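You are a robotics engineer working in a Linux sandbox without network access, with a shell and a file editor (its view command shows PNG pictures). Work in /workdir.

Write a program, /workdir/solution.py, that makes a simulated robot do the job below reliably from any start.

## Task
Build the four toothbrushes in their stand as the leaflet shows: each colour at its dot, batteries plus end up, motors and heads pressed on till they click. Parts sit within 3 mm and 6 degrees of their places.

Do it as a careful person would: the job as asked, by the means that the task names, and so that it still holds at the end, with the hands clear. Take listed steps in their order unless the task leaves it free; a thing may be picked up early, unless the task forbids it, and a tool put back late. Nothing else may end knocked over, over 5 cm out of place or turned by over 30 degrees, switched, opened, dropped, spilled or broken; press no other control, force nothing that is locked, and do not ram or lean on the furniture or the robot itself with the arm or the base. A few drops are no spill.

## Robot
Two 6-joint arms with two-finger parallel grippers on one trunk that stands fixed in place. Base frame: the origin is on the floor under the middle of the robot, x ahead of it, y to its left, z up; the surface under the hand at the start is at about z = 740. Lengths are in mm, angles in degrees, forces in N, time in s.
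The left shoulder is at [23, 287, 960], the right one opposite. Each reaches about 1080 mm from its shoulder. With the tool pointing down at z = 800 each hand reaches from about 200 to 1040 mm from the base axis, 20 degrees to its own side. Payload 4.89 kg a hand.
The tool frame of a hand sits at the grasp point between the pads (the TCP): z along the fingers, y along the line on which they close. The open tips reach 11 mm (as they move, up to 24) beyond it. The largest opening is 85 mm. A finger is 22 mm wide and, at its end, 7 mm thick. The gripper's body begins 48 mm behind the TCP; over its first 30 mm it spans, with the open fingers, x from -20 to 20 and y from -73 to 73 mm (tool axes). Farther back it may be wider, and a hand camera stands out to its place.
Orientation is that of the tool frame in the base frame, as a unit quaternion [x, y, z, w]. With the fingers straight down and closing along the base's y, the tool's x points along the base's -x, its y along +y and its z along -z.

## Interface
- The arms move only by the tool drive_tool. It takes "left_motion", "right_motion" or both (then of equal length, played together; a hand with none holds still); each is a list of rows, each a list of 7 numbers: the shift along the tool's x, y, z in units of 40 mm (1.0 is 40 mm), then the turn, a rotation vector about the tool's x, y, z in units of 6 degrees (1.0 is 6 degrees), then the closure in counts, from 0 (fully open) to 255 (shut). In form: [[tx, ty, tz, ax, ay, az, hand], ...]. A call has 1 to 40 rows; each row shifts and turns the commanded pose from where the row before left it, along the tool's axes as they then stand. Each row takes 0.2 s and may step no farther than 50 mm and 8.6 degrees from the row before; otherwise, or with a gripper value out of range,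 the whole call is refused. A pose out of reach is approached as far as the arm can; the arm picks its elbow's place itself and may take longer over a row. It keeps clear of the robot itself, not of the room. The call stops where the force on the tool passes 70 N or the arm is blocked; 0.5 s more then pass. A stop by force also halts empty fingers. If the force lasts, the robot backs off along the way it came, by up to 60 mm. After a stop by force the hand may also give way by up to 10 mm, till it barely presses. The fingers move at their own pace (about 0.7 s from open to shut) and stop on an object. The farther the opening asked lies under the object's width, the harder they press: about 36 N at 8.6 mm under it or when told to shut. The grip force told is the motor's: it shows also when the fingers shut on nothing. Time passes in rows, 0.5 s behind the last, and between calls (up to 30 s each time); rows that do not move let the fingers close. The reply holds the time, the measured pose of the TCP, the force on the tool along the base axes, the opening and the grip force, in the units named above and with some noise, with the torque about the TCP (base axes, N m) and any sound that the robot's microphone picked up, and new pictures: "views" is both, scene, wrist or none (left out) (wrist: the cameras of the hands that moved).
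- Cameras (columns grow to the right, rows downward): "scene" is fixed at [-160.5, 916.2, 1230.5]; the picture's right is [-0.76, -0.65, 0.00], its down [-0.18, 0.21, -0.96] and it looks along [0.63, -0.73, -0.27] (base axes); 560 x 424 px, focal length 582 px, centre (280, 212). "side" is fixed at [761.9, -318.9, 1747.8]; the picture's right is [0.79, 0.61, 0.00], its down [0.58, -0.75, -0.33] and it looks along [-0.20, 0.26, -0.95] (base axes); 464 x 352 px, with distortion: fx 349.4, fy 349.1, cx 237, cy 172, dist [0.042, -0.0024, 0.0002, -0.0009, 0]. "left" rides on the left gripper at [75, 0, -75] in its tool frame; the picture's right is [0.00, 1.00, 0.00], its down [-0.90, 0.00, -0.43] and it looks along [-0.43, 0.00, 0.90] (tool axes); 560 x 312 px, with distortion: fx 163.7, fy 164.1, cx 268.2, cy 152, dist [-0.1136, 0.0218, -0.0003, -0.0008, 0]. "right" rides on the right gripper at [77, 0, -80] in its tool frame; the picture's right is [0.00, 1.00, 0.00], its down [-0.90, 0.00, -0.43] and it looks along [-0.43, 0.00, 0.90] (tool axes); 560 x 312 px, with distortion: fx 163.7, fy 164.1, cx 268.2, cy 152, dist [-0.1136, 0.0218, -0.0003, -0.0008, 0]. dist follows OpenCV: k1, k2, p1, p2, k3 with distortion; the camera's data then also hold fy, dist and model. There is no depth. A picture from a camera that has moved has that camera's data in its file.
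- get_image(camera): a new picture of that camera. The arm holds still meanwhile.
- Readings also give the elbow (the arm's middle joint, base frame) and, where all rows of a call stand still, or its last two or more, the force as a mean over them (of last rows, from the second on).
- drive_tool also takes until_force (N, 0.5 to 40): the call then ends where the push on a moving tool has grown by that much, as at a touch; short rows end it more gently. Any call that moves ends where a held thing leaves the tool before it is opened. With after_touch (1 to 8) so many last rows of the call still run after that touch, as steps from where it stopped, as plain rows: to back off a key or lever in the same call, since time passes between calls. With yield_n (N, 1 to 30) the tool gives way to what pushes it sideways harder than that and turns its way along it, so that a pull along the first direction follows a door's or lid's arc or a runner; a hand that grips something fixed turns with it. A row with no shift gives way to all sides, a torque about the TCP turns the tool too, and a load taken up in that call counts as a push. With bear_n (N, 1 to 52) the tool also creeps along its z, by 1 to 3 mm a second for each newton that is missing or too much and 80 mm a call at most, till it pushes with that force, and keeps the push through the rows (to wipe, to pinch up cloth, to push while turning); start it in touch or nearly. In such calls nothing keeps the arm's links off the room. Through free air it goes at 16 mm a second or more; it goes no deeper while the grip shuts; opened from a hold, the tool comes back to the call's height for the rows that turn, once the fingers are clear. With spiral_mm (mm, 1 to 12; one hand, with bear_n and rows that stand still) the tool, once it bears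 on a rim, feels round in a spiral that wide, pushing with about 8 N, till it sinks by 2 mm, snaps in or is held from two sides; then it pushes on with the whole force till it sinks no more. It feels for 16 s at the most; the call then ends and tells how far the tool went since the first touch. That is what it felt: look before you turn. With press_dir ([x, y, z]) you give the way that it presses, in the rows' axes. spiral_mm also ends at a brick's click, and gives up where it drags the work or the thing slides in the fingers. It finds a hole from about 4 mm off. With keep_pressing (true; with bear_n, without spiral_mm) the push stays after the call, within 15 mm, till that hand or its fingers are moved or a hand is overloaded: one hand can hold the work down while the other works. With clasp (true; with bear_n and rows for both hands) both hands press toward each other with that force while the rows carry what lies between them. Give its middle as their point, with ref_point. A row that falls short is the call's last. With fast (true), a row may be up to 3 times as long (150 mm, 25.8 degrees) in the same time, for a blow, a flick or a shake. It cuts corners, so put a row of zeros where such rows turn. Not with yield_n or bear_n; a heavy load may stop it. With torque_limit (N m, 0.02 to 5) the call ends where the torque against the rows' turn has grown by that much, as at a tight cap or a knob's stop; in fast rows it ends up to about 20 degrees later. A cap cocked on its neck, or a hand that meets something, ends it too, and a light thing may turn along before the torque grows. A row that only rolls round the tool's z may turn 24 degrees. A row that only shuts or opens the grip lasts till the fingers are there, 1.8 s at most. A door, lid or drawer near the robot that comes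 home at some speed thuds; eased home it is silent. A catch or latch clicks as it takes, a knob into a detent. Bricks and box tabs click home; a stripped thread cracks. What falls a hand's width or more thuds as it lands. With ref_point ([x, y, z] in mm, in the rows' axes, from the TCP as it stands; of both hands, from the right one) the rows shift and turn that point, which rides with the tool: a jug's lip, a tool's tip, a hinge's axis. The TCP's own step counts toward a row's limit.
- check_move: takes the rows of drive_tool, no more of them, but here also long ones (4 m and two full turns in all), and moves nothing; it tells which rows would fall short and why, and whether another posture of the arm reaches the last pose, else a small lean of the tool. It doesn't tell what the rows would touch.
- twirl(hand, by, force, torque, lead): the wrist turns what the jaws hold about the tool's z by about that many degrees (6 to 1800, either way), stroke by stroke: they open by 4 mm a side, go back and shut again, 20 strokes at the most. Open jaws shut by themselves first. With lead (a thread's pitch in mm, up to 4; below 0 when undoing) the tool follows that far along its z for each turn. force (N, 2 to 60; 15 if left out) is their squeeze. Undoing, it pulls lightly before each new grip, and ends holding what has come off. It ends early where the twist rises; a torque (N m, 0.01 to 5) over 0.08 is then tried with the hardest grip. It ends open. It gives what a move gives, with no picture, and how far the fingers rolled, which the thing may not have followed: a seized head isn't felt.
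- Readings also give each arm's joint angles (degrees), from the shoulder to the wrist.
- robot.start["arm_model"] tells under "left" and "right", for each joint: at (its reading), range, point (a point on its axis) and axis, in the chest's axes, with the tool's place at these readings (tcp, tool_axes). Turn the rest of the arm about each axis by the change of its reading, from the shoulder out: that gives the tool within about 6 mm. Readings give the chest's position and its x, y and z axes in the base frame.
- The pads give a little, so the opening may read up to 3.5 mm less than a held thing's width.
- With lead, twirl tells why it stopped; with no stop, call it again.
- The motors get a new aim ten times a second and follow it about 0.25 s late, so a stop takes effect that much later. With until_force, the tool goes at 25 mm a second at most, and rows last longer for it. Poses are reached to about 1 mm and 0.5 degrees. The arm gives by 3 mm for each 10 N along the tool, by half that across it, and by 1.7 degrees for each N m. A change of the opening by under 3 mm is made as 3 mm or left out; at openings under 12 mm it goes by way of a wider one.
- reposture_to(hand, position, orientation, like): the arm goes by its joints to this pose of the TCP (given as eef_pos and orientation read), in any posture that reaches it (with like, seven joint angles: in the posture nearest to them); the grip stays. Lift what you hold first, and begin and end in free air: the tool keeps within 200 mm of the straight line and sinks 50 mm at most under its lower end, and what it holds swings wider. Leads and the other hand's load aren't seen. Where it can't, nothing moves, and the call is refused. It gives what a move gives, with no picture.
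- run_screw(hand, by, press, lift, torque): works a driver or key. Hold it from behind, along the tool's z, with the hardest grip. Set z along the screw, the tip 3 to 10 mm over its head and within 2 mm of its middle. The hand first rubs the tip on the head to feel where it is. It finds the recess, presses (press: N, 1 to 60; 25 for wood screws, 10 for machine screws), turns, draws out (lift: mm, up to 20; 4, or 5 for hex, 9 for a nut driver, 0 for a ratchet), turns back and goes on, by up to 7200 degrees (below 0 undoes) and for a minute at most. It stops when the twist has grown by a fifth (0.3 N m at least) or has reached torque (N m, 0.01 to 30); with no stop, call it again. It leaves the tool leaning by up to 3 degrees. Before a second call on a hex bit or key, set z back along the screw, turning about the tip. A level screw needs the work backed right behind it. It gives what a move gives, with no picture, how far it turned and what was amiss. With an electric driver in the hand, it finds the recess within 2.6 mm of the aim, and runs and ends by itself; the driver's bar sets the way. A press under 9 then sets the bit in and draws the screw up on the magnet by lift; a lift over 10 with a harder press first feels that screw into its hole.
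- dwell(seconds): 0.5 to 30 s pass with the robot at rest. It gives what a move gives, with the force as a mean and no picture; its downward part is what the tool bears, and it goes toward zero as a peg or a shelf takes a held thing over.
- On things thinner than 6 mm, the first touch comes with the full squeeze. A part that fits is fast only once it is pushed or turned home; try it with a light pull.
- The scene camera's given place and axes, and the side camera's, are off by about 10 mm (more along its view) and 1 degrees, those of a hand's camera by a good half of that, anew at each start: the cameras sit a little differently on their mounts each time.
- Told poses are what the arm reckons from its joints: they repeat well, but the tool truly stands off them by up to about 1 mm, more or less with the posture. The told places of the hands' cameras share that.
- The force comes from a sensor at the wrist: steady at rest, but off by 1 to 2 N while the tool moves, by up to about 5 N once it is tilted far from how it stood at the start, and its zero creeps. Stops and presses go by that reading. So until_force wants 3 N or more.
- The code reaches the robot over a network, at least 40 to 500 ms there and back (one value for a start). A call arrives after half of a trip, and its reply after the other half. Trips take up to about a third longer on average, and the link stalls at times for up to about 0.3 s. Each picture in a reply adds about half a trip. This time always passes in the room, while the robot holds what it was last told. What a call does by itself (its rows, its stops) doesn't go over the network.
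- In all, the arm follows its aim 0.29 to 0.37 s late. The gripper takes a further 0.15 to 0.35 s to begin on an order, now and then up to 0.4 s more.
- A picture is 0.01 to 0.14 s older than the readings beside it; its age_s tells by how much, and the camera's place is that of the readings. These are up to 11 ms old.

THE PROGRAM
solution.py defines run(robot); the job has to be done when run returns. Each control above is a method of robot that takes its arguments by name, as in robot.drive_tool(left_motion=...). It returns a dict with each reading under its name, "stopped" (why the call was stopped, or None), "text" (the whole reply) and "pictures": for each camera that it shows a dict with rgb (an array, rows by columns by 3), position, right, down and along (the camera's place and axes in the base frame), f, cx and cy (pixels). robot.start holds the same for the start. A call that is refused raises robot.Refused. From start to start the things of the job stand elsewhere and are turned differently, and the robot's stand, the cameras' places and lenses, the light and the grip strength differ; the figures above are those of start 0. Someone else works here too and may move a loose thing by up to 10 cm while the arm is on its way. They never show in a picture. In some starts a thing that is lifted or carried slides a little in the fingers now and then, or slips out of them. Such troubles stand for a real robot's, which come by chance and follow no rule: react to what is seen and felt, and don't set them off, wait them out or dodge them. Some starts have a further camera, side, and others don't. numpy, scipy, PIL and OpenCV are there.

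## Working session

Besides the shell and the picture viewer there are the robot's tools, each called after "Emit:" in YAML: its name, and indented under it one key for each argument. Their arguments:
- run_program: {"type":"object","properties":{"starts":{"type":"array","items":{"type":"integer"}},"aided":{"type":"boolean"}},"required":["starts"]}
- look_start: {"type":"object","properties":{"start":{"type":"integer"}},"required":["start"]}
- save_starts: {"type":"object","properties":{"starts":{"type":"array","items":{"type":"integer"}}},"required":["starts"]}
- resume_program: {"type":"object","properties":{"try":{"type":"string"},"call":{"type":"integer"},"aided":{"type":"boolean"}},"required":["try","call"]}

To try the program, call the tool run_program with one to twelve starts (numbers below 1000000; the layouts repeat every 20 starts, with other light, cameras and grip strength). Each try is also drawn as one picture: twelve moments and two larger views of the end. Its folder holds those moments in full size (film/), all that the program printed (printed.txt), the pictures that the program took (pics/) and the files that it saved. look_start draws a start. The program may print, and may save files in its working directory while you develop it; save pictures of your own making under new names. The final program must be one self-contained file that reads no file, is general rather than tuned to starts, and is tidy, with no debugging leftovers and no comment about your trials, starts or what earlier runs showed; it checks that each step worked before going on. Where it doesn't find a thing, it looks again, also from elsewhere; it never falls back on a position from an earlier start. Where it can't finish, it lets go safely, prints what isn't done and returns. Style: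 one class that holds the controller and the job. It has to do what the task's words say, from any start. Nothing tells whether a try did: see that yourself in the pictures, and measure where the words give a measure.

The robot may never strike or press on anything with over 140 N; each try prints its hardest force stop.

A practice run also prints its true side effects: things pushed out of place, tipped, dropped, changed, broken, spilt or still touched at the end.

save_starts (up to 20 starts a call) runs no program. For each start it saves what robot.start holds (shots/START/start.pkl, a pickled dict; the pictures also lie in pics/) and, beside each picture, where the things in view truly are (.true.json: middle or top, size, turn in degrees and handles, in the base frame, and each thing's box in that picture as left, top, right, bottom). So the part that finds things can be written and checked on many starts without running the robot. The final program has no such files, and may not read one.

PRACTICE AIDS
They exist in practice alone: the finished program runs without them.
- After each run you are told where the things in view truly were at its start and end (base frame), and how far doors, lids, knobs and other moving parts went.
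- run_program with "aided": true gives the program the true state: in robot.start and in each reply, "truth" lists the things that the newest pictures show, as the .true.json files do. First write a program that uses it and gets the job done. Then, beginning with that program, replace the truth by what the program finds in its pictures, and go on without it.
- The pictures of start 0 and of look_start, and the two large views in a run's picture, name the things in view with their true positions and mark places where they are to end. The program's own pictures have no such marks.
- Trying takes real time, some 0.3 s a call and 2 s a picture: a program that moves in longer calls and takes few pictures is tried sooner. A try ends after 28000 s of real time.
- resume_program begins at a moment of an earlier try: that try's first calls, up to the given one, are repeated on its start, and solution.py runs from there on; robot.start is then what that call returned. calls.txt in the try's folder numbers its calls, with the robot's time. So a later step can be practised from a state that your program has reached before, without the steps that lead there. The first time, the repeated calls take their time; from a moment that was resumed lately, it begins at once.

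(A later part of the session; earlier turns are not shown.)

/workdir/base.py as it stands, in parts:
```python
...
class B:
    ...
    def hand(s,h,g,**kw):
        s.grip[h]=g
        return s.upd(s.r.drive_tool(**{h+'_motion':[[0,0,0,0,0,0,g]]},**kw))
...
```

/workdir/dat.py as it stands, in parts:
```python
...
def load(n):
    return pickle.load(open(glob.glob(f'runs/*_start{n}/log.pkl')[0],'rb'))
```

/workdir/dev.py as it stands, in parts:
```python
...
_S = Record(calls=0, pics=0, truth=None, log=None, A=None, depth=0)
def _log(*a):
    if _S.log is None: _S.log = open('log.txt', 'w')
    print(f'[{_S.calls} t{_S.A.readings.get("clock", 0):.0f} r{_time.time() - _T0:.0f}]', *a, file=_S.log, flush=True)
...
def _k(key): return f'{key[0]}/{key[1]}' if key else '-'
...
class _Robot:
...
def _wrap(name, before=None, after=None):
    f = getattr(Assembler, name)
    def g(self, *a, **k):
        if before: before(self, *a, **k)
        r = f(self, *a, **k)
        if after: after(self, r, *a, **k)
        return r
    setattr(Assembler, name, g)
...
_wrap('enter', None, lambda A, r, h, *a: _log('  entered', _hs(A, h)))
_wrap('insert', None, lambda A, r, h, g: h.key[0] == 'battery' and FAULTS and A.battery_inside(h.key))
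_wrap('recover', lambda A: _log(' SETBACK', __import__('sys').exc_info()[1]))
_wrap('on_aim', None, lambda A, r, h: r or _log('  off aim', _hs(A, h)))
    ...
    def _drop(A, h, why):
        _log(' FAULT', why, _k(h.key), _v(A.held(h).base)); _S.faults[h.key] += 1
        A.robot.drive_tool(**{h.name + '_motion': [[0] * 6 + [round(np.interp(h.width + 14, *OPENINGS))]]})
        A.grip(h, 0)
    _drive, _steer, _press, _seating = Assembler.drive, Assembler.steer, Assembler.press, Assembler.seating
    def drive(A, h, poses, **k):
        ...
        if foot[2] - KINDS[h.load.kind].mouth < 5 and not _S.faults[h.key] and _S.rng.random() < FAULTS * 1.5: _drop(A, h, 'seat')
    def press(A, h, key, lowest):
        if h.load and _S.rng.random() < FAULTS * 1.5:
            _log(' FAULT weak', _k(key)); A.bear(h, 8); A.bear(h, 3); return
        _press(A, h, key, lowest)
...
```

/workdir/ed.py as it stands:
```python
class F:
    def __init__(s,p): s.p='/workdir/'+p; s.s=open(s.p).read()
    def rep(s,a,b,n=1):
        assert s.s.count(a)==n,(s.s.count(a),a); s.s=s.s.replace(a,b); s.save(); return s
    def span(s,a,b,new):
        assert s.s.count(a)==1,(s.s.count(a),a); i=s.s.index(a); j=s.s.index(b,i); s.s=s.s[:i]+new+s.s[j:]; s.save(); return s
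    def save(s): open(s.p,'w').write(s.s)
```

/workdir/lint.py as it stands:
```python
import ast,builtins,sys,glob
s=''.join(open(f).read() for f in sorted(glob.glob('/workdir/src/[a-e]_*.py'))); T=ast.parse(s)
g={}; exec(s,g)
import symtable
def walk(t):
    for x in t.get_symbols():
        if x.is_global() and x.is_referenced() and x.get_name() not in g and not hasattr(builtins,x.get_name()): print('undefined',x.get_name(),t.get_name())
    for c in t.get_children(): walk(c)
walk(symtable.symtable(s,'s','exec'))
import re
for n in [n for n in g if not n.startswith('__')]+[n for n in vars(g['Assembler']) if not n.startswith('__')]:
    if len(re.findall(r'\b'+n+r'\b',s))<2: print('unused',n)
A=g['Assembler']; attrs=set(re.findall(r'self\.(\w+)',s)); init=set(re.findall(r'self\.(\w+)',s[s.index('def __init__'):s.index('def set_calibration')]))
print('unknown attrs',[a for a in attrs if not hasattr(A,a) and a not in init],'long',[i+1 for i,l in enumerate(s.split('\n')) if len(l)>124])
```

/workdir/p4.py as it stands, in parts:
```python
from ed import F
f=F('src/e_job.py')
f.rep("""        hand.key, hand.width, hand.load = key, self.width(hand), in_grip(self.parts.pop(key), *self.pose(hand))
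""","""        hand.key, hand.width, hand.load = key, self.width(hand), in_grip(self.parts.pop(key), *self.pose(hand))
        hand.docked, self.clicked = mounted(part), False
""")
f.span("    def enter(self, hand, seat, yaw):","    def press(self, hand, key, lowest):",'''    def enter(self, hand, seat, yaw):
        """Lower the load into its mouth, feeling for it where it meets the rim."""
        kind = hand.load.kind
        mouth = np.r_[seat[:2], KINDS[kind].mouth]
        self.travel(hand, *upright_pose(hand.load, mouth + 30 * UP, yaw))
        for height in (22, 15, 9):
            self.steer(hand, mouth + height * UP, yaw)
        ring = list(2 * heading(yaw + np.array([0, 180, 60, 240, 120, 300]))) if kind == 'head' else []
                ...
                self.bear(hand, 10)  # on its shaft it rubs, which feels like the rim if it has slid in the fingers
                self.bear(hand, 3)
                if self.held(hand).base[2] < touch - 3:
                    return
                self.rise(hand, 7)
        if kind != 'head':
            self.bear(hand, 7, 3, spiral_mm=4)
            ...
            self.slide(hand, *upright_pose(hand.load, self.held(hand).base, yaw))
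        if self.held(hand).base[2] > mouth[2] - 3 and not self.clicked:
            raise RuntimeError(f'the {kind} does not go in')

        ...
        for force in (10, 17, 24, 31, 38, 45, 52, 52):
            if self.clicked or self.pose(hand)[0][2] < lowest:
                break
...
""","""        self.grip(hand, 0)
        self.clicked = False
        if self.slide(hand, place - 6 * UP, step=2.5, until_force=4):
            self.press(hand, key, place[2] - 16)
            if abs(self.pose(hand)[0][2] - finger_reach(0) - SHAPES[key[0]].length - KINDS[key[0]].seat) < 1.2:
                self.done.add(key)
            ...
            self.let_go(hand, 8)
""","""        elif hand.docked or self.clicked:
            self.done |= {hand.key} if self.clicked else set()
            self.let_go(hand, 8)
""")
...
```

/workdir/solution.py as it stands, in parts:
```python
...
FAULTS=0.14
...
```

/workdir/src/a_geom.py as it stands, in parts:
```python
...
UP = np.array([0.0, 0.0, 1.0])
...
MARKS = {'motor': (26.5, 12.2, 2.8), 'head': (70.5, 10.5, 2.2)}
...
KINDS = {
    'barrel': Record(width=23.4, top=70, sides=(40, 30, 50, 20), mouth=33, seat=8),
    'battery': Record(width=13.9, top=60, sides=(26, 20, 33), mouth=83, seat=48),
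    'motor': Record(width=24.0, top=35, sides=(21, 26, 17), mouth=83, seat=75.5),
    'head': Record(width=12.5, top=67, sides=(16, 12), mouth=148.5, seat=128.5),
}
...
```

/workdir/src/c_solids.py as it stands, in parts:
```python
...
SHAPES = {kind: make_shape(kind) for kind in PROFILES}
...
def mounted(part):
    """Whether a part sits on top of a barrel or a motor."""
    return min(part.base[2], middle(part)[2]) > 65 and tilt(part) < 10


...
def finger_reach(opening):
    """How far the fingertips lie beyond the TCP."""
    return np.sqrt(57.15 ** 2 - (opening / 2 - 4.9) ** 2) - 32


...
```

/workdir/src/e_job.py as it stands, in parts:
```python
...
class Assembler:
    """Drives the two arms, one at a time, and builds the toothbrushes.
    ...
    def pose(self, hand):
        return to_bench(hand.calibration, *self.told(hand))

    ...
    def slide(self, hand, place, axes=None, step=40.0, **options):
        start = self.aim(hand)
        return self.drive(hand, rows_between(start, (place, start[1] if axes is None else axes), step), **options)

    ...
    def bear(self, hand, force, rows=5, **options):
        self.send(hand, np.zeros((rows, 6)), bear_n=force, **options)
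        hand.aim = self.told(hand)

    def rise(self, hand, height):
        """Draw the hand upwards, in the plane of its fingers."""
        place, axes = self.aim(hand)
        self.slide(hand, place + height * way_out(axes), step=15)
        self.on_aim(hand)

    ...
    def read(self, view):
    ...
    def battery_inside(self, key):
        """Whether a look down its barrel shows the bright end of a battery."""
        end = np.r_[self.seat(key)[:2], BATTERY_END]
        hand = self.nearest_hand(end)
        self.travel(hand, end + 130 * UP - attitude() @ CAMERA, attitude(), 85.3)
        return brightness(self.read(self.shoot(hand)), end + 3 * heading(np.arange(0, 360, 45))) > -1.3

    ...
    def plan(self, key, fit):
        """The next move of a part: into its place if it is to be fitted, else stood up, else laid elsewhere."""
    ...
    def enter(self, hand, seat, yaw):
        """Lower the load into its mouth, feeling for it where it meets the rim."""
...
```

```bash
cd /workdir && python3 - <<'E'
s=open('p4.py').read()
s=s.replace("hand.docked, self.clicked = mounted(part), False","hand.docked = mounted(part)")
s=s.replace("and not self.clicked:\n            raise","and hand.key not in self.done:\n            raise")
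s=s.replace("if self.clicked or self.pose(hand)[0][2] < lowest:","if key in self.done or self.pose(hand)[0][2] < lowest:")
s=s.replace("""        self.bear(hand, 3)
        if self.clicked:
            self.done.add(key)

''')""","""        self.bear(hand, 3)

''')""")
s=s.replace("        self.clicked = False\n        if self.slide(hand, place - 6","        self.fitting = key\n        if self.slide(hand, place - 6")
s=s.replace("if abs(self.pose(hand)[0][2] - finger_reach(0) - SHAPES[key[0]].length - KINDS[key[0]].seat) < 1.2:","if -5 < self.pose(hand)[0][2] - finger_reach(0) - SHAPES[key[0]].length - KINDS[key[0]].seat < 0:")
s=s.replace("""        elif hand.docked or self.clicked:
            self.done |= {hand.key} if self.clicked else set()
""","""        elif hand.docked or hand.key in self.done:
""")
s+='''
f=F('src/e_job.py')
f.rep("self.clicked, self.whim = False, 0.0","self.fitting, self.whim = None, 0.0")
f.rep("""        self.clicked |= any(sound in str(reply.get('heard')) for sound in ('snap', 'click'))
""","""        if self.fitting and any(sound in str(reply.get('heard')) for sound in ('snap', 'click')):
            self.done.add(self.fitting)
""")
f.rep("""        self.enter(hand, seat, goal.yaw)
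""","""        self.fitting = key if key[0] in MARKS else None
        self.enter(hand, seat, goal.yaw)
""")
'''
open('p4.py','w').write(s)
E
python3 p4.py && grep -n "clicked" src/*.py dev.py; cat build.py; grep -n "== advance head" runs/015_start305/log.txt | head -2; grep -n "== advance head" runs/015_start313/log.txt | head -2; grep -n "== advance head" runs/015_start304/log.txt | head -2; sed -n 40,100p src/a_geom.py
```

```text
# python3 build.py final | dev [keep] [statefile]
import os,glob,sys,base64,zlib,re
s=''.join(open(f).read() for f in sorted(glob.glob('/workdir/src/[a-e]_*.py')))
if sys.argv[1]=='dev':
    keep=int(sys.argv[2]) if len(sys.argv)>2 else 1
    st=sys.argv[3] if len(sys.argv)>3 else None
    s+=f"\nKEEP={keep}\nFAULTS={os.environ.get('FAULTS',0)}\nSTATE={base64.b64encode(zlib.compress(open(st,'rb').read())) if st else None!r}\nCALLS={int(re.findall(r'state_([0-9]+)',st)[0]) if st else 0}\n"+open('/workdir/dev.py').read()
compile(s,'s','exec'); open('/workdir/solution.py','w').write(s); print(s.count('\n'),'lines')
495:[885 t1963 r2147] == advance head/red
519:[916 t2030 r2232] == advance head/yellow
427:[646 t1281 r1389] == advance head/red
451:[675 t1336 r1455] == advance head/yellow
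508:[777 t1586 r1700] == advance head/red
543:[820 t1647 r1796] == advance head/yellow
LEAFLET_WIDTH, LEAFLET_HEIGHT, LEAFLET_LEAN = 420, 297, 28
LEAFLET_PRINTS = (((-58.5, 48), (-192.5, 48), (-192.5, 92), (-58.5, 92)),
                  ((86, 50), (86, 36), (-29, 18), (-40, 32), (-40, 49), (70, 67)))

# The parts, turned about their axes: height, radius and the surface from there to the next point.
PROFILES = {
    'barrel': ((0, 0, 'plain'), (0, 7.6, 'paint'), (0, 11.85, 'paint'), (75, 11.85, 'paint'), (75, 7.6, 'plain'),
               (75, 0, '')),
    'battery': ((0, 0, 'paint'), (0, 7, 'paint'), (33, 7, 'metal'), (49, 7, 'metal'), (49, 0, '')),
    'motor': ((0, 0, 'plain'), (0, 7, 'white'), (8, 7, 'plain'), (8, 11.8, 'paint'), (17.5, 11.8, 'white'),
              (32, 11.8, 'white'), (42, 10, 'white'), (53, 7.4, 'plain'), (53, 1.7, 'metal'), (73, 1.7, 'plain'),
              (73, 0, '')),
    'head': ((0, 0, 'plain'), (0, 6.2, 'paint'), (17, 6.1, 'paint'), (38, 3.2, 'paint'), (62, 2.9, 'tuft'),
             (63, 6.5, 'tuft'), (75.5, 6.5, 'tuft'), (75.5, 0, '')),
}
# Circles that show as edges: height, radius.
RIMS = {'barrel': ((0.6, 11.7), (74.4, 11.9)), 'battery': ((0.3, 6.9), (33, 7), (48.4, 6.6)),
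        'motor': ((0, 6.5), (7.9, 11.8), (17.6, 11.6), (52.4, 7)), 'head': ((-0.4, 6.2),)}
# A barrel's bore, how much darker than its rim an open end looks, and the height of a fitted battery's top.
BORE, OPEN_BORE, BATTERY_END = 7.6, 0.7, 72
# The coloured marks that show a part's front, the button and the middle tufts: height, distance from the axis, radius.
MARKS = {'motor': (26.5, 12.2, 2.8), 'head': (70.5, 10.5, 2.2)}
SHADES = COLOURS + ('black', 'white')

# The steps in their order. top: the TCP's height on a standing part; sides: where a lying one may be taken;
# mouth: the height at which a part's foot enters its place; seat: the height of its foot when it is home.
KINDS = {
    'barrel': Record(width=23.4, top=70, sides=(40, 30, 50, 20), mouth=33, seat=8),
    'battery': Record(width=13.9, top=60, sides=(26, 20, 33), mouth=83, seat=48),
    'motor': Record(width=24.0, top=35, sides=(21, 26, 17), mouth=83, seat=75.5),
    'head': Record(width=12.5, top=67, sides=(16, 12), mouth=148.5, seat=128.5),
}
FRONT = np.array([-1.0, 0.0, 0.0])
OPENINGS = ((0, 4.9, 18.3, 31.3, 45.2, 58.3, 72.5, 85.3), (255, 240, 200, 160, 120, 80, 40, 0))
CAMERA = np.array([76.0, 0.0, -77.0])
FAR = np.array([0.0, 0.0, -999.0])
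FLOOR, APPROACH = 85, 45
AREA = (-260, 260, -560, 560)
SEARCH_ORDER = ('barrel', 'head', 'motor', 'battery')
# Angles between the fingers and a part's axis in which it can be stood up, or else laid down elsewhere.
ERECTING, LAYING = (40, 52, 65), (90, 70, 110, 135)
NO_PLAN = Record(merit=-12, goal=None)
# How many moves one part may take before it is given up.
PATIENCE = 22

# Places for the left hand; the right one's are their mirror images. In the base frame: parking and first looks.
PARKING = (400, 520, 1060)
LOOKOUTS = ((560, 190, 1020), (620, 0, 1020), (480, 60, 1060), (620, -120, 1040))
# Looks at the dots: yaw, pitch, roll, distance. Looks over the table: the camera's x and y, yaw.
DOT_LOOKS = ((0, 0, 0, 175), (0, 20, 0, 190), (0, -30, 0, 165), (-85, 0, 0, 175), (0, 0, -25, 175), (85, 0, 0, 175))
SURVEY = ((-60, 100, 80), (-40, 270, 80), (30, 400, 0), (60, 220, 0), (60, 40, 0), (-170, 60, 0), (-170, 230, 0),
          (-170, 400, 0))


# ---------------------------------------------------------------- geometry

def unit(v):
    return v / np.maximum(np.linalg.norm(v, axis=-1, keepdims=True), 1e-9)


def turn(axis, degrees):
```

```bash
cd /workdir && python3 - <<'E'
from ed import F
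f=F('dev.py')
f.span("    _drive, _steer, _press, _seating =","    def press(A, h, key, lowest):",'''    _drive, _steer, _press, _seating, _take = Assembler.drive, Assembler.steer, Assembler.press, Assembler.seating, Assembler.take
    def _chance(h, p, head): return not _S.faults[h.key] and _S.rng.random() < (head if h.key[0] == 'head' else p * FAULTS)
    def drive(A, h, poses, **k):
        if h.load and len(poses) > 6 and not k and _chance(h, 1, 0.8):
            _drive(A, h, poses[:_S.rng.integers(2, max(len(poses) - 3, 3))]); _drop(A, h, 'travel')
        return _drive(A, h, poses, **k)
    def take(A, key, plan):
        _take(A, key, plan); h = plan.hand
        if h.docked: return
        if _chance(h, 1, 0.25):
            A.rise(h, _S.rng.uniform(5, 30)); _drop(A, h, 'lift')
        elif _chance(h, 2, 0.35):
            d = _S.rng.uniform(5, 15); _S.faults[key] += 1; _log(' FAULT slide', _k(key), round(d, 1))
            h.load.base = h.load.base + d * A.pose(h)[1].T @ UP
    steer = _steer; Assembler.take = take
''')
f.rep("_wrap('insert', None, lambda A, r, h, g: h.key[0] == 'battery' and FAULTS and A.battery_inside(h.key))\n","")
E
FAULTS=0.06 python3 build.py dev 2 && python3 lint.py | tail -5
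```

```text
1886 lines
undefined y top
undefined hole top
undefined k top
undefined kind top
unknown attrs [] long []
```

Emit:
run_program:
  starts: [314,315,316,318]
  aided: true

```text
start 314: the program ran to its end; ended at 2443 s after 1107 calls; force stops 0; side effects: none; picture: runs/016_start314/film.png
truly, at the start (base frame, mm): toothbrush barrel middle [744.0, 288.0, 777.0], turned 158.0 degrees; toothbrush battery middle [515.0, 520.0, 765.0], turned -49.0 degrees; toothbrush barrel middle [718.0, 222.0, 789.0], turned 34.0 degrees; toothbrush battery middle [646.0, 478.0, 765.0], turned -166.0 degrees; toothbrush barrel middle [598.0, 315.0, 789.0], turned 123.0 degrees; toothbrush battery middle [515.0, 246.0, 777.0], turned -148.0 degrees; toothbrush barrel middle [688.0, 309.0, 789.0], turned -135.0 degrees; toothbrush battery middle [508.0, 26.0, 777.0], turned 140.0 degrees; red banded motor middle [703.0, -76.0, 764.0], turned 7.0 degrees; brush head middle [509.0, -205.0, 790.0], turned -90.0 degrees; yellow banded motor middle [671.0, -286.0, 752.0], turned 56.0 degrees; brush head middle [509.0, -55.0, 790.0], turned -90.0 degrees; green banded motor middle [577.0, -44.0, 764.0], turned 40.0 degrees; brush head middle [509.0, -155.0, 790.0], turned -90.0 degrees; blue banded motor middle [696.0, -128.0, 764.0], turned 41.0 degrees; brush head middle [509.0, -105.0, 790.0], turned -90.0 degrees
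truly, at the end (base frame, mm): toothbrush barrel middle [619.0, 201.0, 797.0], turned 146.0 degrees; toothbrush battery middle [620.0, 81.0, 799.0], turned -75.0 degrees; toothbrush barrel middle [620.0, 140.0, 797.0], turned 37.0 degrees; toothbrush battery middle [495.0, 99.0, 763.0], turned -122.0 degrees; toothbrush barrel middle [620.0, 80.0, 797.0], turned 7.0 degrees; toothbrush battery middle [620.0, 140.0, 799.0], turned -134.0 degrees; toothbrush barrel middle [498.0, 97.0, 764.0], turned -122.0 degrees; toothbrush battery middle [619.0, 201.0, 799.0], turned 155.0 degrees; red banded motor middle [619.0, 201.0, 864.0], turned -90.0 degrees; brush head middle [617.0, 201.0, 918.0], turned -90.0 degrees; yellow banded motor middle [620.0, 140.0, 864.0], turned -92.0 degrees; brush head middle [618.0, 140.0, 918.0], turned -90.0 degrees; green banded motor middle [620.0, 80.0, 864.0], turned -90.0 degrees; brush head middle [618.0, 80.0, 918.0], turned -90.0 degrees; blue banded motor middle [442.0, 132.0, 764.0], turned -122.0 degrees; brush head middle [616.0, 21.0, 798.0], turned -93.0 degrees
Setback: the barrel has slipped.
Setback: the barrel has slipped.
Setback: the green barrel is not where it was.
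Setback: the battery has slipped.
Setback: the battery does not go home.
Setback: the motor touches too early.
Setback: the yellow motor is not where it was.
Setback: the motor has slipped.
Setback: the head has slipped.
Setback: the head has slipped.
Setback: the head touches too early.
Setback: the spot is not free.
Setback: the blue head is not where it was.
Setback: the blue head is not to be found.
Setback: the blue head is not to be found.
Setback: the blue head is not to be found.
Setback: the blue head is not to be found.
Not fitted: blue head.
calls 1107 pics 279 sim 2443 real 2569 cpu 89 mem 226

start 315: the program ran to its end; ended at 2571 s after 1149 calls; force stops 1, the hardest at 76 N; side effects: none; picture: runs/016_start315/film.png
truly, at the start (base frame, mm): toothbrush barrel middle [742.0, 98.0, 789.0], turned -113.0 degrees; toothbrush battery middle [493.0, 306.0, 777.0], turned 116.0 degrees; toothbrush barrel middle [811.0, 287.0, 752.0], turned 87.0 degrees; toothbrush battery middle [488.0, 118.0, 777.0], turned -100.0 degrees; toothbrush barrel middle [821.0, 192.0, 752.0], turned 91.0 degrees; toothbrush battery middle [569.0, -13.0, 777.0], turned 91.0 degrees; toothbrush barrel middle [634.0, 190.0, 789.0], turned 165.0 degrees; toothbrush battery middle [529.0, 216.0, 777.0], turned 14.0 degrees; red banded motor middle [731.0, -170.0, 764.0], turned 175.0 degrees; brush head middle [559.0, -305.0, 790.0], turned -90.0 degrees; yellow banded motor middle [717.0, -359.0, 753.0], turned 19.0 degrees; brush head middle [559.0, -155.0, 790.0], turned -90.0 degrees; green banded motor middle [618.0, -144.0, 764.0], turned 74.0 degrees; brush head middle [559.0, -255.0, 790.0], turned -90.0 degrees; blue banded motor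 middle [799.0, -289.0, 752.0], turned 0.0 degrees; brush head middle [559.0, -205.0, 790.0], turned -90.0 degrees
truly, at the end (base frame, mm): toothbrush barrel middle [558.0, 51.0, 764.0], turned 113.0 degrees; toothbrush battery middle [569.0, -52.0, 763.0], turned 17.0 degrees; toothbrush barrel middle [670.0, 40.0, 797.0], turned 76.0 degrees; toothbrush battery middle [556.0, 51.0, 763.0], turned 113.0 degrees; toothbrush barrel middle [558.0, -16.0, 764.0], turned -76.0 degrees; toothbrush battery middle [646.0, 11.0, 793.0], turned 58.0 degrees; toothbrush barrel middle [570.0, -67.0, 764.0], turned 7.0 degrees; toothbrush battery middle [554.0, -17.0, 763.0], turned -76.0 degrees; red banded motor middle [497.0, 25.0, 764.0], turned 113.0 degrees; brush head middle [447.0, 3.0, 765.0], turned 113.0 degrees; yellow banded motor middle [717.0, -359.0, 753.0], turned 19.0 degrees; brush head middle [560.0, -155.0, 790.0], turned -90.0 degrees; green banded motor middle [494.0, -32.0, 764.0], turned 104.0 degrees; brush head middle [440.0, -44.0, 765.0], turned 104.0 degrees; blue banded motor middle [578.0, 32.0, 773.0], turned 51.0 degrees; brush head middle [544.0, 71.0, 794.0], turned 50.0 degrees
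Setback: the green barrel is not where it was.
Setback: the barrel does not go home.
Setback: the battery has slipped.
Setback: the battery does not go home.
Setback: the yellow battery is not where it was.
Setback: the yellow battery is not to be found.
Setback: the yellow battery is not where it was.
Setback: the yellow battery is not to be found.
Setback: the yellow battery is not to be found.
Setback: the motor does not go in.
Setback: the head does not go in.
Setback: the head has slipped.
Setback: the head touches too early.
Setback: the right arm was stopped in row 3 (right hand): the force on the tool passed its limit at 76 N (the readings are from after the stop); the commanded pose is now the measured one.
Setback: the head does not go in.
Setback: the head has slipped.
Setback: the blue head is not where it was.
Setback: the blue head is not to be found.
Setback: the blue head is not to be found.
Setback: the blue head has moved.
Setback: the blue head is not where it was.
Not fitted: yellow battery, yellow motor, yellow head, blue head.
calls 1149 pics 306 sim 2571 real 2863 cpu 191 mem 227

start 316: the program ran to its end; ended at 1489 s after 808 calls; force stops 0; side effects: none; picture: runs/016_start316/film.png
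truly, at the start (base frame, mm): toothbrush barrel middle [856.0, -98.0, 789.0], turned 37.0 degrees; toothbrush battery middle [545.0, 174.0, 747.0], turned 90.0 degrees; toothbrush barrel middle [846.0, -18.0, 789.0], turned 113.0 degrees; toothbrush battery middle [642.0, -116.0, 777.0], turned -67.0 degrees; toothbrush barrel middle [861.0, -199.0, 789.0], turned -105.0 degrees; toothbrush battery middle [592.0, 81.0, 777.0], turned -26.0 degrees; toothbrush barrel middle [885.0, 148.0, 778.0], turned -12.0 degrees; toothbrush battery middle [724.0, 172.0, 777.0], turned 163.0 degrees; red banded motor middle [763.0, -307.0, 764.0], turned 61.0 degrees; brush head middle [659.0, -405.0, 790.0], turned -90.0 degrees; yellow banded motor middle [850.0, -471.0, 752.0], turned -79.0 degrees; brush head middle [659.0, -255.0, 790.0], turned -90.0 degrees; green banded motor middle [852.0, -279.0, 764.0], turned -68.0 degrees; brush head middle [659.0, -355.0, 790.0], turned -90.0 degrees; blue banded motor middle [762.0, -371.0, 766.0], turned 139.0 degrees; brush head middle [659.0, -305.0, 790.0], turned -90.0 degrees
truly, at the end (base frame, mm): toothbrush barrel middle [659.0, -54.0, 764.0], turned 103.0 degrees; toothbrush battery middle [770.0, -60.0, 799.0], turned 139.0 degrees; toothbrush barrel middle [770.0, -60.0, 797.0], turned 98.0 degrees; toothbrush battery middle [655.0, -55.0, 763.0], turned 103.0 degrees; toothbrush barrel middle [770.0, -121.0, 797.0], turned -106.0 degrees; toothbrush battery middle [770.0, -121.0, 799.0], turned -60.0 degrees; toothbrush barrel middle [770.0, -181.0, 797.0], turned 5.0 degrees; toothbrush battery middle [770.0, -181.0, 799.0], turned 142.0 degrees; red banded motor middle [595.0, -68.0, 764.0], turned 103.0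 degrees; brush head middle [542.0, -82.0, 765.0], turned 103.0 degrees; yellow banded motor middle [770.0, -60.0, 864.0], turned -91.0 degrees; brush head middle [768.0, -60.0, 918.0], turned -90.0 degrees; green banded motor middle [770.0, -121.0, 864.0], turned -91.0 degrees; brush head middle [768.0, -121.0, 918.0], turned -91.0 degrees; blue banded motor middle [770.0, -181.0, 864.0], turned -88.0 degrees; brush head middle [768.0, -181.0, 918.0], turned -91.0 degrees
Setback: the battery does not go home.
Setback: the motor has slipped.
Setback: the red motor is not where it was.
Setback: the head does not go in.
Setback: the spot is not free.
Setback: the head has slipped.
Setback: the head has slipped.
Setback: the blue head cannot be taken as it lies.
Setback: the blue head is not where it was.
All four toothbrushes are built.
calls 808 pics 175 sim 1489 real 1740 cpu 64 mem 222

start 318: the program ran to its end; ended at 1611 s after 742 calls; force stops 0; side effects: none; picture: runs/016_start318/film.png
truly, at the start (base frame, mm): toothbrush barrel middle [750.0, 283.0, 789.0], turned -91.0 degrees; toothbrush battery middle [486.0, 128.0, 777.0], turned 137.0 degrees; toothbrush barrel middle [790.0, 143.0, 777.0], turned -173.0 degrees; toothbrush battery middle [580.0, 414.0, 765.0], turned 119.0 degrees; toothbrush barrel middle [737.0, 216.0, 789.0], turned 106.0 degrees; toothbrush battery middle [596.0, 245.0, 777.0], turned -63.0 degrees; toothbrush barrel middle [656.0, 196.0, 789.0], turned 17.0 degrees; toothbrush battery middle [472.0, 328.0, 777.0], turned -74.0 degrees; red banded motor middle [788.0, -218.0, 753.0], turned -64.0 degrees; brush head middle [559.0, -305.0, 790.0], turned -90.0 degrees; yellow banded motor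 middle [715.0, -455.0, 752.0], turned 59.0 degrees; brush head middle [559.0, -155.0, 790.0], turned -90.0 degrees; green banded motor middle [696.0, -155.0, 794.0], turned -90.0 degrees; brush head middle [559.0, -255.0, 790.0], turned -90.0 degrees; blue banded motor middle [765.0, -280.0, 764.0], turned -30.0 degrees; brush head middle [559.0, -205.0, 790.0], turned -90.0 degrees
truly, at the end (base frame, mm): toothbrush barrel middle [670.0, 100.0, 797.0], turned -85.0 degrees; toothbrush battery middle [669.0, 40.0, 799.0], turned 160.0 degrees; toothbrush barrel middle [670.0, 39.0, 797.0], turned -156.0 degrees; toothbrush battery middle [669.0, -21.0, 799.0], turned 85.0 degrees; toothbrush barrel middle [669.0, -20.0, 797.0], turned 136.0 degrees; toothbrush battery middle [670.0, 100.0, 799.0], turned -57.0 degrees; toothbrush barrel middle [669.0, -81.0, 797.0], turned 32.0 degrees; toothbrush battery middle [472.0, 328.0, 777.0], turned -74.0 degrees; red banded motor middle [670.0, 100.0, 864.0], turned -89.0 degrees; brush head middle [668.0, 100.0, 918.0], turned -90.0 degrees; yellow banded motor middle [670.0, 39.0, 864.0], turned -90.0 degrees; brush head middle [668.0, 39.0, 918.0], turned -90.0 degrees; green banded motor middle [669.0, -20.0, 864.0], turned -86.0 degrees; brush head middle [668.0, -21.0, 918.0], turned -89.0 degrees; blue banded motor middle [765.0, -280.0, 764.0], turned -30.0 degrees; brush head middle [559.0, -205.0, 790.0], turned -90.0 degrees
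Setback: the barrel does not go in.
Setback: the battery has slipped.
Setback: the blue battery is not to be found.
Setback: the blue battery is not to be found.
Setback: the blue battery is not where it was.
Setback: the blue battery is not where it was.
Setback: the blue battery is not where it was.
Setback: the blue battery is not to be found.
Setback: the head touches too early.
Not fitted: blue battery, blue motor, blue head.
calls 742 pics 203 sim 1610 real 1812 cpu 110 mem 227
```

```bash
cd /workdir; sed -n 1,17p runs/016_start318/log.txt | grep -i "batt\|cal" | cut -c1-200; grep -n "battery/blue" runs/016_start318/log.txt | cut -c1-210 | head -30
```

```text
[63 t109 r116] cal ['(7.3,-2.7,2.6,0.4,0.7,0.1,669.1,9.2,752.9,-0.0)', '(1.8,-0.9,10.4,-0.1,-0.5,0.3,669.0,9.4,751.6,0.1)'] leaflet (210.4,52.6,-8.5) ['red', 'yellow', 'green', 'blue']
[63 t109 r116]    battery/red bat:b m(-73.0,235.2,24.5) t0.0
[63 t109 r116]    battery/yellow bat:b m(-183.0,118.2,24.5) t0.0
[63 t109 r116]    battery/green bat:b m(-88.9,404.1,12.5) t0.0
181:[284 t613 r700] == advance battery/blue
182:[284 t613 r700]  search_all battery/blue
185:[320 t676 r763]  pick_out [('battery/blue', 'None'), ('motor/red', 'mot:r m(118.9,-227.7,1.9) t85.3 a-168'), ('motor/yellow', 'mot:y m(45.9,-463.7,-0.2) t90.3 a-30'), ('motor/green', 'mot:g m(26.9,-164.8,42
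187:[320 t676 r763] == advance battery/blue
188:[320 t676 r763]  search_all battery/blue
191:[356 t750 r833]  pick_out [('battery/blue', 'None'), ('motor/red', 'mot:r m(118.9,-227.9,1.6) t85.9 a-168'), ('motor/yellow', 'mot:y m(46.2,-463.8,-0.2) t89.8 a-31'), ('motor/green', 'mot:g m(27.1,-164.8,42
193:[356 t750 r833] == advance battery/blue
194:[356 t750 r833]  search_all battery/blue
195:[390 t820 r896]  pick_out [('battery/blue', 'bat:b m(-197.2,318.4,12.5) t0.0'), ('motor/red', 'mot:r m(118.8,-227.9,1.8) t85.6 a-168'), ('motor/yellow', 'mot:y m(45.9,-464.1,0.2) t88.7 a-31'), ('motor/green
197:[396 t843 r913]  LOSE battery/blue (-197.2,318.4,12.5) examine
199:[396 t843 r913] == advance battery/blue
200:[402 t862 r929]  pick_out [('battery/blue', 'bat:b m(-57.5,124.2,17.3) t116.7 a53')]
202:[406 t873 r938]  LOSE battery/blue (-57.5,124.2,17.3) examine
204:[406 t873 r938] == advance battery/blue
205:[412 t893 r955]  pick_out [('battery/blue', 'bat:b m(-196.7,317.2,12.5) t0.0')]
207:[416 t900 r962]  LOSE battery/blue (-196.7,317.2,12.5) examine
209:[416 t900 r962] == advance battery/blue
210:[422 t915 r975]  pick_out [('battery/blue', 'None')]
211:[426 t925 r982]   inside battery/blue False
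212:[426 t925 r982]  search_all battery/blue
214:[461 t986 r1043]  pick_out [('battery/blue', 'None'), ('motor/red', 'mot:r m(118.7,-227.8,2.1) t85.1 a-168'), ('motor/yellow', 'mot:y m(46.5,-463.2,0.4) t88.6 a-29'), ('motor/green', 'mot:g m(26.8,-164.7,42
```

```bash
cd /workdir && grep -n -A22 "FAULT slide head" runs/016_start316/log.txt | cut -c1-120 | head -36; for r in 314 315 318; do grep -A7 "FAULT slide head" runs/016_start$r/log.txt | grep -v steer | cut -c1-110 | head -12; done
```

```text
[634 t1395 r1514]  FAULT slide head/red 7.9
[642 t1410 r1538]   guarded True F(0.9,-0.6,-0.6) w12.4 foot(1.21,91.16,149.52) t0.4
[643 t1411 r1542]   bear 10  F(0.1,-0.7,5.4) w12.4 foot(1.13,91.28,144.02) t0.6
[644 t1413 r1546]   bear 3  F(-0.2,-0.7,3.3) w12.4 foot(1.23,91.16,144.12) t0.5
--
[689 t1502 r1661]  FAULT slide head/green 7.5
[697 t1515 r1683]   guarded True F(1.1,-0.1,-0.5) w12.4 foot(0.52,-29.82,147.88) t0.2
[698 t1517 r1687]   bear 10  F(0.3,-0.8,7.4) w12.4 foot(1.04,-29.01,141.28) t0.2
[699 t1519 r1692]   bear 3  F(0.4,-0.6,3.1) w12.4 foot(0.64,-29.00,141.28) t0.2
```

```bash
cd /workdir && sed -n 88,143p src/c_solids.py; sed -n 14,39p src/a_geom.py; sed -n 195,209p runs/016_start318/log.txt | cut -c1-130 | grep locate
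```

```text
def radius_at(kind, s):
    corners = SHAPES[kind].corners
    return np.interp(s, corners[:, 0] + 1e-6 * np.arange(len(corners)), corners[:, 1], left=0, right=0)


def spokes(axis, degrees):
    """Directions square to an axis."""
    first = unit(np.cross(axis, UP if abs(axis[2]) < 0.7 else [0.0, 1.0, 0.0]))
    return heading(degrees)[..., :2] @ [first, np.cross(axis, first)]


def skin(part):
    """Points all over a part."""
    shape = SHAPES[part.kind]
    s, r = np.r_[shape.s, shape.corners[:, 0]], np.r_[shape.r, shape.corners[:, 1]]
    points = (along(part, s)[:, None] + r[:, None, None] * spokes(part.axis, np.arange(0, 360, 30))).reshape(-1, 3)
    if part.kind == 'head':
        ways = spokes(part.axis, np.arange(0, 360, 30)) if part.facing is None else part.facing[None]
        tips = along(part, np.array([64, 74]))[:, None] + MARKS['head'][1] * ways
        points = np.vstack([points, tips.reshape(-1, 3)])
    return points


def depth_inside(part, points):
    s = (points - part.base) @ part.axis
    off = np.linalg.norm(points - along(part, s), axis=-1)
    return np.minimum(radius_at(part.kind, s) - off, np.minimum(s, SHAPES[part.kind].length - s))


def in_sight(eye, points, parts):
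    """The share of points that neither the fixtures nor these parts hide from an eye."""
    lines = points[:, None] + unit(eye - points)[:, None] * np.arange(12, 120, 6)[:, None]
    hidden = lines[..., 2] < ground(lines)
    for part in parts:
        hidden |= depth_inside(part, lines) > -5
    return 1 - hidden.any(1).mean()


def height_over_ground(kind, bases, axes):
    shape = SHAPES[kind]
    s, r = np.r_[shape.s, shape.corners[:, 0]][:, None], np.r_[shape.r, shape.corners[:, 1]][:, None]
    lowest = bases[:, None] + s * axes[:, None] + r * unit(axes * axes[:, 2:] - UP)[:, None]
    return (lowest[..., 2] - ground(lowest, 'bearing')).min(1)


def leaflet_frame(pose):
    """The middle of the leaflet's foot and its axes: into the sheet, across it and up it. pose: x, y, yaw."""
    return np.array([pose[0], pose[1], TABLE[4]]), turn(UP, pose[2]) @ turn([0, 1, 0], LEAFLET_LEAN)


def leaflet_gap(pose, points):
    foot, axes = leaflet_frame(pose)
    q = (points - foot) @ axes
    top = TABLE[4] + LEAFLET_HEIGHT * axes[2, 2]
    return np.maximum(np.maximum(-q[..., 0] - 3, np.abs(q[..., 1]) - LEAFLET_WIDTH / 2), points[..., 2] - top)

from scipy.optimize import least_squares, linear_sum_assignment
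from scipy.spatial.distance import cdist
from scipy.spatial.transform import Rotation

cv2.setNumThreads(1)

HANDS = ('left', 'right')
COLOURS = ('red', 'yellow', 'green', 'blue')
UP = np.array([0.0, 0.0, 1.0])

# The fixtures, as boxes: x from, x to, y from, y to, top.
TABLE_IN_BASE = 740.0
TABLE = (-250, 600, -615, 615, -12)
BOARD = (-198, 102, -350, 350, 0)
STAND = (-48, 32, -125, 125, 33)
RACKS = ((11, 43, -331, -148, 14), (6, 48, 144, 336, 14), (-124, -92, 149, 331, 14))
TRAY = (146, 430, 345, 625, 48)
FIXTURES = (TABLE, BOARD, STAND, TRAY) + RACKS
HOLES = np.array([[0.0, y, 8.0] for y in (90, 30, -30, -90)])
DOTS = HOLES + [-32, 0, 25.6]
DOT_RADIUS = 6.8
# Every hole of the stand and the racks: x, y, floor, radius.
WELLS = ([(*hole, 12.6) for hole in HOLES] + [(27, -165 - 50 * k, 6, 7.7) for k in range(4)]
         + [(27, 165 + 50 * k, 4, 12.8) for k in range(4)] + [(-108, 165 + 50 * k, 4, 7.9) for k in range(4)])

# The leaflet leans back on its easel. Its two dark pictures are given across and up the sheet.
[396 t843 r913]   locate False d(0.4,-0.9,-1.1) met0.67 like0.11 
[406 t873 r938]   locate False d(0.2,0.5,2.3) met0.54 like-0.92 
[416 t900 r962]   locate False d(-0.2,1.0,0.0) met0.68 like0.10 
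```

```bash
cd /workdir && for r in 314 315 316 318; do echo == $r; grep "FAULT\|SETBACK\|unload [TF]" runs/016_start$r/log.txt | grep -v "not to be found" | sed 's/ r[0-9]*\]/]/; s/F([^)]*)//' | cut -c1-90 | head -34; done
```

```text
== 314
[77 t163]  FAULT travel barrel/blue (30.4,38.7,84.4)
[79 t167]  SETBACK the barrel has slipped
[79 t167]   unload False  w0.0 foot(30.50,38.96,84.50) t0.0
[99 t219]  FAULT travel barrel/green (-10.4,85.9,85.5)
[101 t222]  SETBACK the barrel has slipped
[101 t222]   unload False  w0.0 foot(-9.07,86.68,85.60) t0.0
[138 t311]  SETBACK the green barrel is not where it was
[282 t645]  FAULT lift battery/red (-111.6,-84.4,28.6)
[284 t648]  SETBACK the battery has slipped
[284 t648]   unload False  w0.0 foot(-111.23,-84.25,28.60) t0.1
[301 t686]  FAULT slide battery/yellow 12.6
[312 t708]  SETBACK the battery does not go home
[312 t708]   unload False  w14.1 foot(0.22,28.55,58.36) t0.1
[450 t1010]  FAULT slide motor/yellow 14.6
[457 t1022]  SETBACK the motor touches too early
[457 t1022]   unload False  w24.0 foot(0.37,30.00,91.02) t0.2
[459 t1025]   unload False  w24.0 foot(-0.14,29.94,130.72) t0.2
[461 t1027]   unload False  w24.0 foot(-0.13,29.90,170.52) t0.2
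[463 t1030]   unload False  w24.0 foot(-0.13,30.00,210.82) t0.2
[465 t1033]   unload True  w24.0 foot(-0.43,30.10,250.02) t0.2
[475 t1059]  SETBACK the yellow motor is not where it was
[567 t1294]  FAULT travel motor/red (-72.6,34.0,93.0)
[569 t1298]  SETBACK the motor has slipped
[569 t1298]   unload False  w0.0 foot(-72.65,33.82,93.00) t0.1
[734 t1674]  FAULT lift head/red (-108.5,-314.5,6.0)
[769 t1744]  FAULT travel head/yellow (-30.3,-25.3,157.4)
[771 t1747]  SETBACK the head has slipped
[771 t1747]   unload False  w0.0 foot(-30.57,-25.81,157.90) t0.2
[790 t1794]  FAULT travel head/green (-47.3,-133.1,139.8)
[792 t1797]  SETBACK the head has slipped
[792 t1797]   unload False  w0.0 foot(-47.41,-133.37,139.70) t0.2
[809 t1839]  FAULT lift head/blue (-108.9,-214.0,15.9)
[818 t1853]  SETBACK the head touches too early
[818 t1853]   unload False  w12.8 foot(-1.34,-88.66,156.70) t0.6
== 315
[135 t358]  SETBACK the green barrel is not where it was
[239 t605]  FAULT slide barrel/red 11.1
[250 t626]  SETBACK the barrel does not go home
[250 t626]   unload False  w23.6 foot(0.17,89.02,19.07) t0.1
[291 t715]  FAULT slide barrel/green 6.7
[335 t812]  FAULT travel battery/red (-33.6,52.7,98.6)
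[337 t815]  SETBACK the battery has slipped
[337 t815]   unload False  w0.0 foot(-33.73,52.59,98.40) t0.1
[353 t851]  FAULT slide battery/yellow 14.2
[364 t872]  SETBACK the battery does not go home
[364 t872]   unload False  w14.0 foot(0.32,30.43,60.30) t0.3
[447 t1049]  SETBACK the yellow battery is not where it was
[531 t1235]  SETBACK the yellow battery is not where it was
[643 t1504]  FAULT lift motor/blue (-121.1,0.5,12.7)
[656 t1541]  SETBACK the motor does not go in
[656 t1541]   unload False  w23.6 foot(1.02,-89.41,89.10) t0.0
[829 t1932]  FAULT lift head/red (-108.1,-314.8,8.6)
[872 t2006]  SETBACK the head does not go in
[872 t2006]   unload False  w12.4 foot(0.80,87.97,155.00) t0.3
[875 t2010]   unload False  w0.0 foot(-121.33,1.16,84.01) t0.7
[892 t2052]  FAULT lift head/green (-108.8,-264.2,24.5)
[901 t2067]  SETBACK the head touches too early
[901 t2067]   unload False  w13.2 foot(0.59,-28.79,158.60) t0.3
[905 t2073]   unload False  w14.0 foot(-119.32,-2.89,93.73) t1.6
[919 t2100]  FAULT lift head/blue (-108.3,-213.5,17.7)
[962 t2170]  SETBACK the head does not go in
[962 t2170]   unload False  w12.8 foot(-0.47,-91.49,157.50) t0.3
[967 t2180]   unload False  w0.0 foot(-119.99,101.30,50.11) t1.0
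[1017 t2288]  SETBACK the blue head is not where it was
[1140 t2549]  SETBACK the blue head has moved
[1146 t2564]  SETBACK the blue head is not where it was
== 316
[140 t260]  FAULT slide barrel/yellow 6.0
[299 t564]  FAULT slide battery/yellow 7.9
[310 t583]  SETBACK the battery does not go home
[310 t583]   unload False  w14.0 foot(0.98,29.74,54.56) t0.1
[397 t740]  FAULT slide motor/blue 13.1
[526 t984]  FAULT travel motor/red (-83.9,28.0,85.2)
[528 t987]  SETBACK the motor has slipped
[528 t987]   unload False  w0.0 foot(-83.92,28.06,85.20) t0.3
[540 t1010]  SETBACK the red motor is not where it was
[597 t1114]  FAULT lift head/red (-108.0,-314.1,17.7)
[641 t1175]  SETBACK the head does not go in
[641 t1175]   unload False  w12.8 foot(1.73,88.45,156.10) t0.1
[647 t1183]   unload False  w10.4 foot(-120.71,-0.57,83.30) t0.3
[662 t1206]  FAULT travel head/yellow (-77.1,-108.4,90.6)
[664 t1208]  SETBACK the head has slipped
[664 t1208]   unload False  w0.0 foot(-77.18,-108.28,90.50) t0.5
[716 t1311]  FAULT travel head/blue (-35.2,-132.2,158.9)
[718 t1314]  SETBACK the head has slipped
[718 t1314]   unload False  w0.0 foot(-36.23,-132.53,158.59) t0.5
[764 t1400]  SETBACK the blue head cannot be taken as it lies
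[769 t1409]  SETBACK the blue head is not where it was
== 318
[123 t250]  FAULT lift barrel/green (67.7,205.1,24.5)
[136 t288]  SETBACK the barrel does not go in
[136 t288]   unload False  w22.8 foot(-0.91,-31.32,31.30) t0.3
[202 t448]  FAULT lift battery/red (-73.1,235.5,26.4)
[204 t452]  SETBACK the battery has slipped
[204 t452]   unload False  w0.0 foot(-72.99,235.52,26.40) t0.3
[396 t843]  SETBACK the blue battery is not where it was
[406 t873]  SETBACK the blue battery is not where it was
[416 t900]  SETBACK the blue battery is not where it was
[480 t1034]  FAULT weak motor/green
[634 t1395]  FAULT slide head/red 7.9
[665 t1456]  FAULT lift head/yellow (-108.2,-164.1,17.2)
[674 t1471]  SETBACK the head touches too early
[674 t1471]   unload False  w12.8 foot(0.42,29.03,158.00) t0.1
[689 t1502]  FAULT slide head/green 7.5
```

```bash
cd /workdir && cat mkheld.py; cat rv.py; ls -la held.pkl; grep -n "def slid" -A22 p1.py p2.py p3.py t*.py 2>/dev/null | head -50
```

```text
from rv import *
import rv
out=[]
for run in sorted(glob.glob('/workdir/runs/01[34]_*')):
    D=index(run)
    for n,d in D.items():
        if d['why']!='check_load': continue
        v=view(run,n); last=list(D.values())[-1]
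        grey=[x for x in D.values() if x['hand']==d['hand']][-1]['grey']
        read_view(v,rv._m[(run,d['hand'])],False,grey,last['leaflet'])
        p=moved(d['load'],*v.tool); t=truth_of(v,p)
        if t and t['tilt']>170: continue
        v.parts=list(d['parts'].values()); v.top=d['load'].axis[2]<-.95; del v.d
        v.tag=f'{run[-3:]}/{n}'; v.slid=v.tag in ('209/422','209/427','209/433','203/527'); v.part=p; v.true=t
        out.append(v)
pickle.dump(out,open('held.pkl','wb')); print(len(out))
# views of a dev run
import time,glob,sys,pickle
exec(''.join(open(f).read() for f in sorted(glob.glob('/workdir/src/[a-e]_*.py'))))
from sheet import sheet
_cache={}
def index(run):
    run=glob.glob(f'/workdir/runs/*{run}')[-1] if not run.startswith('/') else run
    if run not in _cache:
        f=open(run+'/views.pkl','rb'); D={}
        while True:
            try: d=pickle.load(f)
            except EOFError: break
            d['run']=run; D[d['n']]=d
            for p in [*d['parts'].values(),d['load']]:
                if p is not None and not hasattr(p,'sure'): p.sure=False
        fs=sorted((f for f in glob.glob(run+'/pics/*.png') if not f.split('/')[-1].startswith('000_')),key=lambda f:int(f.split('/')[-1].split('_')[0]))[-len(D):]
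        for d,f in zip(D.values(),fs): d['file']=f; assert d['hand'] in f
        _cache[run]=D
    return _cache[run]
_m={}
def view(run,n):
    D=index(run); d=D[n]
    bgr=cv2.imdecode(np.frombuffer(d['png'],np.uint8),1) if d['png'] else cv2.imread(d['file'])
    last=[x for x in D.values() if x['hand']==d['hand']][-1]
    v=Record(rgb=np.ascontiguousarray(bgr[...,::-1]),told=d['told'],focal=d['focal'],centre=d['centre'],dist=d['dist'],d=d,n=n,opening=d['opening'])
    place_view(v,last['cal']); v.tool=to_bench(last['cal'],*d['tool']); k=(d['run'],d['hand'])
    if k not in _m: _m[k]=pixel_rays(v)
    if k+(d['opening'],) not in _m: _m[k+(d['opening'],)]=gripper_mask(v,*v.tool,d['opening'])
    read_view(v,_m[k],_m[k+(d['opening'],)],last['grey'],list(D.values())[-1]['leaflet']); v.cal=last['cal']
    return v
def truth_of(v,part):
    T=[t for t in v.d['truth'] or [] if part.kind in t['name']]
    if not T: return None
    c=[to_bench(v.cal,np.array(t['centre'],float),np.eye(3))[0] for t in T]; k=int(np.argmin([np.linalg.norm(x-middle(part)) for x in c]))
    return dict(T[k],at=c[k]) if np.linalg.norm(c[k]-middle(part))<25 else None
def crop(v,centre=None,size=90,scale=2,parts=()):
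    im=cv2.resize(v.rgb[...,::-1],None,fx=scale,fy=scale,interpolation=cv2.INTER_CUBIC)
    for p in parts:
        for u in project(v,outline(p,v)[0]): cv2.circle(im,tuple(np.round((u+.5)*scale-.5).astype(int).tolist()),0,(255,0,255),-1)
    if centre is None: return im
    u=(project(v,np.array(centre,float))+.5)*scale
    return cv2.getRectSubPix(im,(size*scale,size*scale),(float(round(u[0]))-.5,float(round(u[1]))-.5))
def exams(run):
    import re
    D=index(run); out=[]
    for l in open(list(D.values())[0]['run']+'/log.txt'):
        m=re.search(r'examined (\w+)/(\w+) (\w+) \[([\d, ]+)\] \S+ m\(([-\d.,]+)\) t([\d.]+)(?: a(-?\d+))?',l)
        if m:
            t=np.radians(float(m[6])); ax=np.sin(t)*heading(float(m[7] or 0))+np.cos(t)*UP; mid=np.array(eval(m[5]))
            out.append(Record(key=(m[1],m[2]),ns=eval('['+m[4]+']'),part=make_part(m[1],'black' if m[1]=='battery' else m[2],mid-ax*SHAPES[m[1]].length/2,ax),line=l))
    return out
-rw-r--r-- 1 agent agent 636270584 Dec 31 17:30 held.pkl
p2.py:51:f.s=f.s[:f.s.index("def slid(")].rstrip('\n')+'\n'; f.save()
p2.py-52-
p2.py-53-j=F('src/e_job.py')
p2.py-54-j.rep("opening=85.3, load=None, parked=False, rays=None, masks={})\n                      for","opening=85.3, load=None, parked=False, rays=None, masks={})\n                      for")
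p2.py-55-j.rep('''        self.parts, self.last_seen, self.phantoms, self.done = {}, {}, [], set()
p2.py-56-''','''        self.parts, self.last_seen, self.done, self.effort = {}, {}, set(), Counter()
p2.py-57-        self.phantoms, self.taken_spots, self.failed_grasps = [], [], []
p2.py-58-''')
p2.py-59-j.span("    def holds(self","    def send(",'''    def width(self, hand):
p2.py-60-        return self.readings[f'{hand.name}_grip_width']
p2.py-61-
p2.py-62-''')
p2.py-63-j.span("        if hand.load and not self.holds(hand, hand.load.kind):\n            hand.aim","        return reply['stopped']",'''        if hand.load and abs(self.width(hand) - hand.width) > 2:
p2.py-64-            hand.aim, hand.width = self.told(hand), self.width(hand)
p2.py-65-            raise RuntimeError(f'the {hand.load.kind} has slipped')
p2.py-66-''')
p2.py-67-j.rep("round(self.readings[f'{hand.name}_grip_width'])","round(self.width(hand))")
p2.py-68-j.rep('''    def pick_out(self''','''    def loose(self):
p2.py-69-        return [key for key, part in self.parts.items() if key not in self.done and not mounted(part)]
p2.py-70-
p2.py-71-    def pick_out(self''')
p2.py-72-j.rep('''        for key, part in list(self.parts.items()):
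p2.py-73-            if key != skip and key not in self.done and np.linalg.norm(middle(part) - centre) < 180:''','''        for key in self.loose():
```

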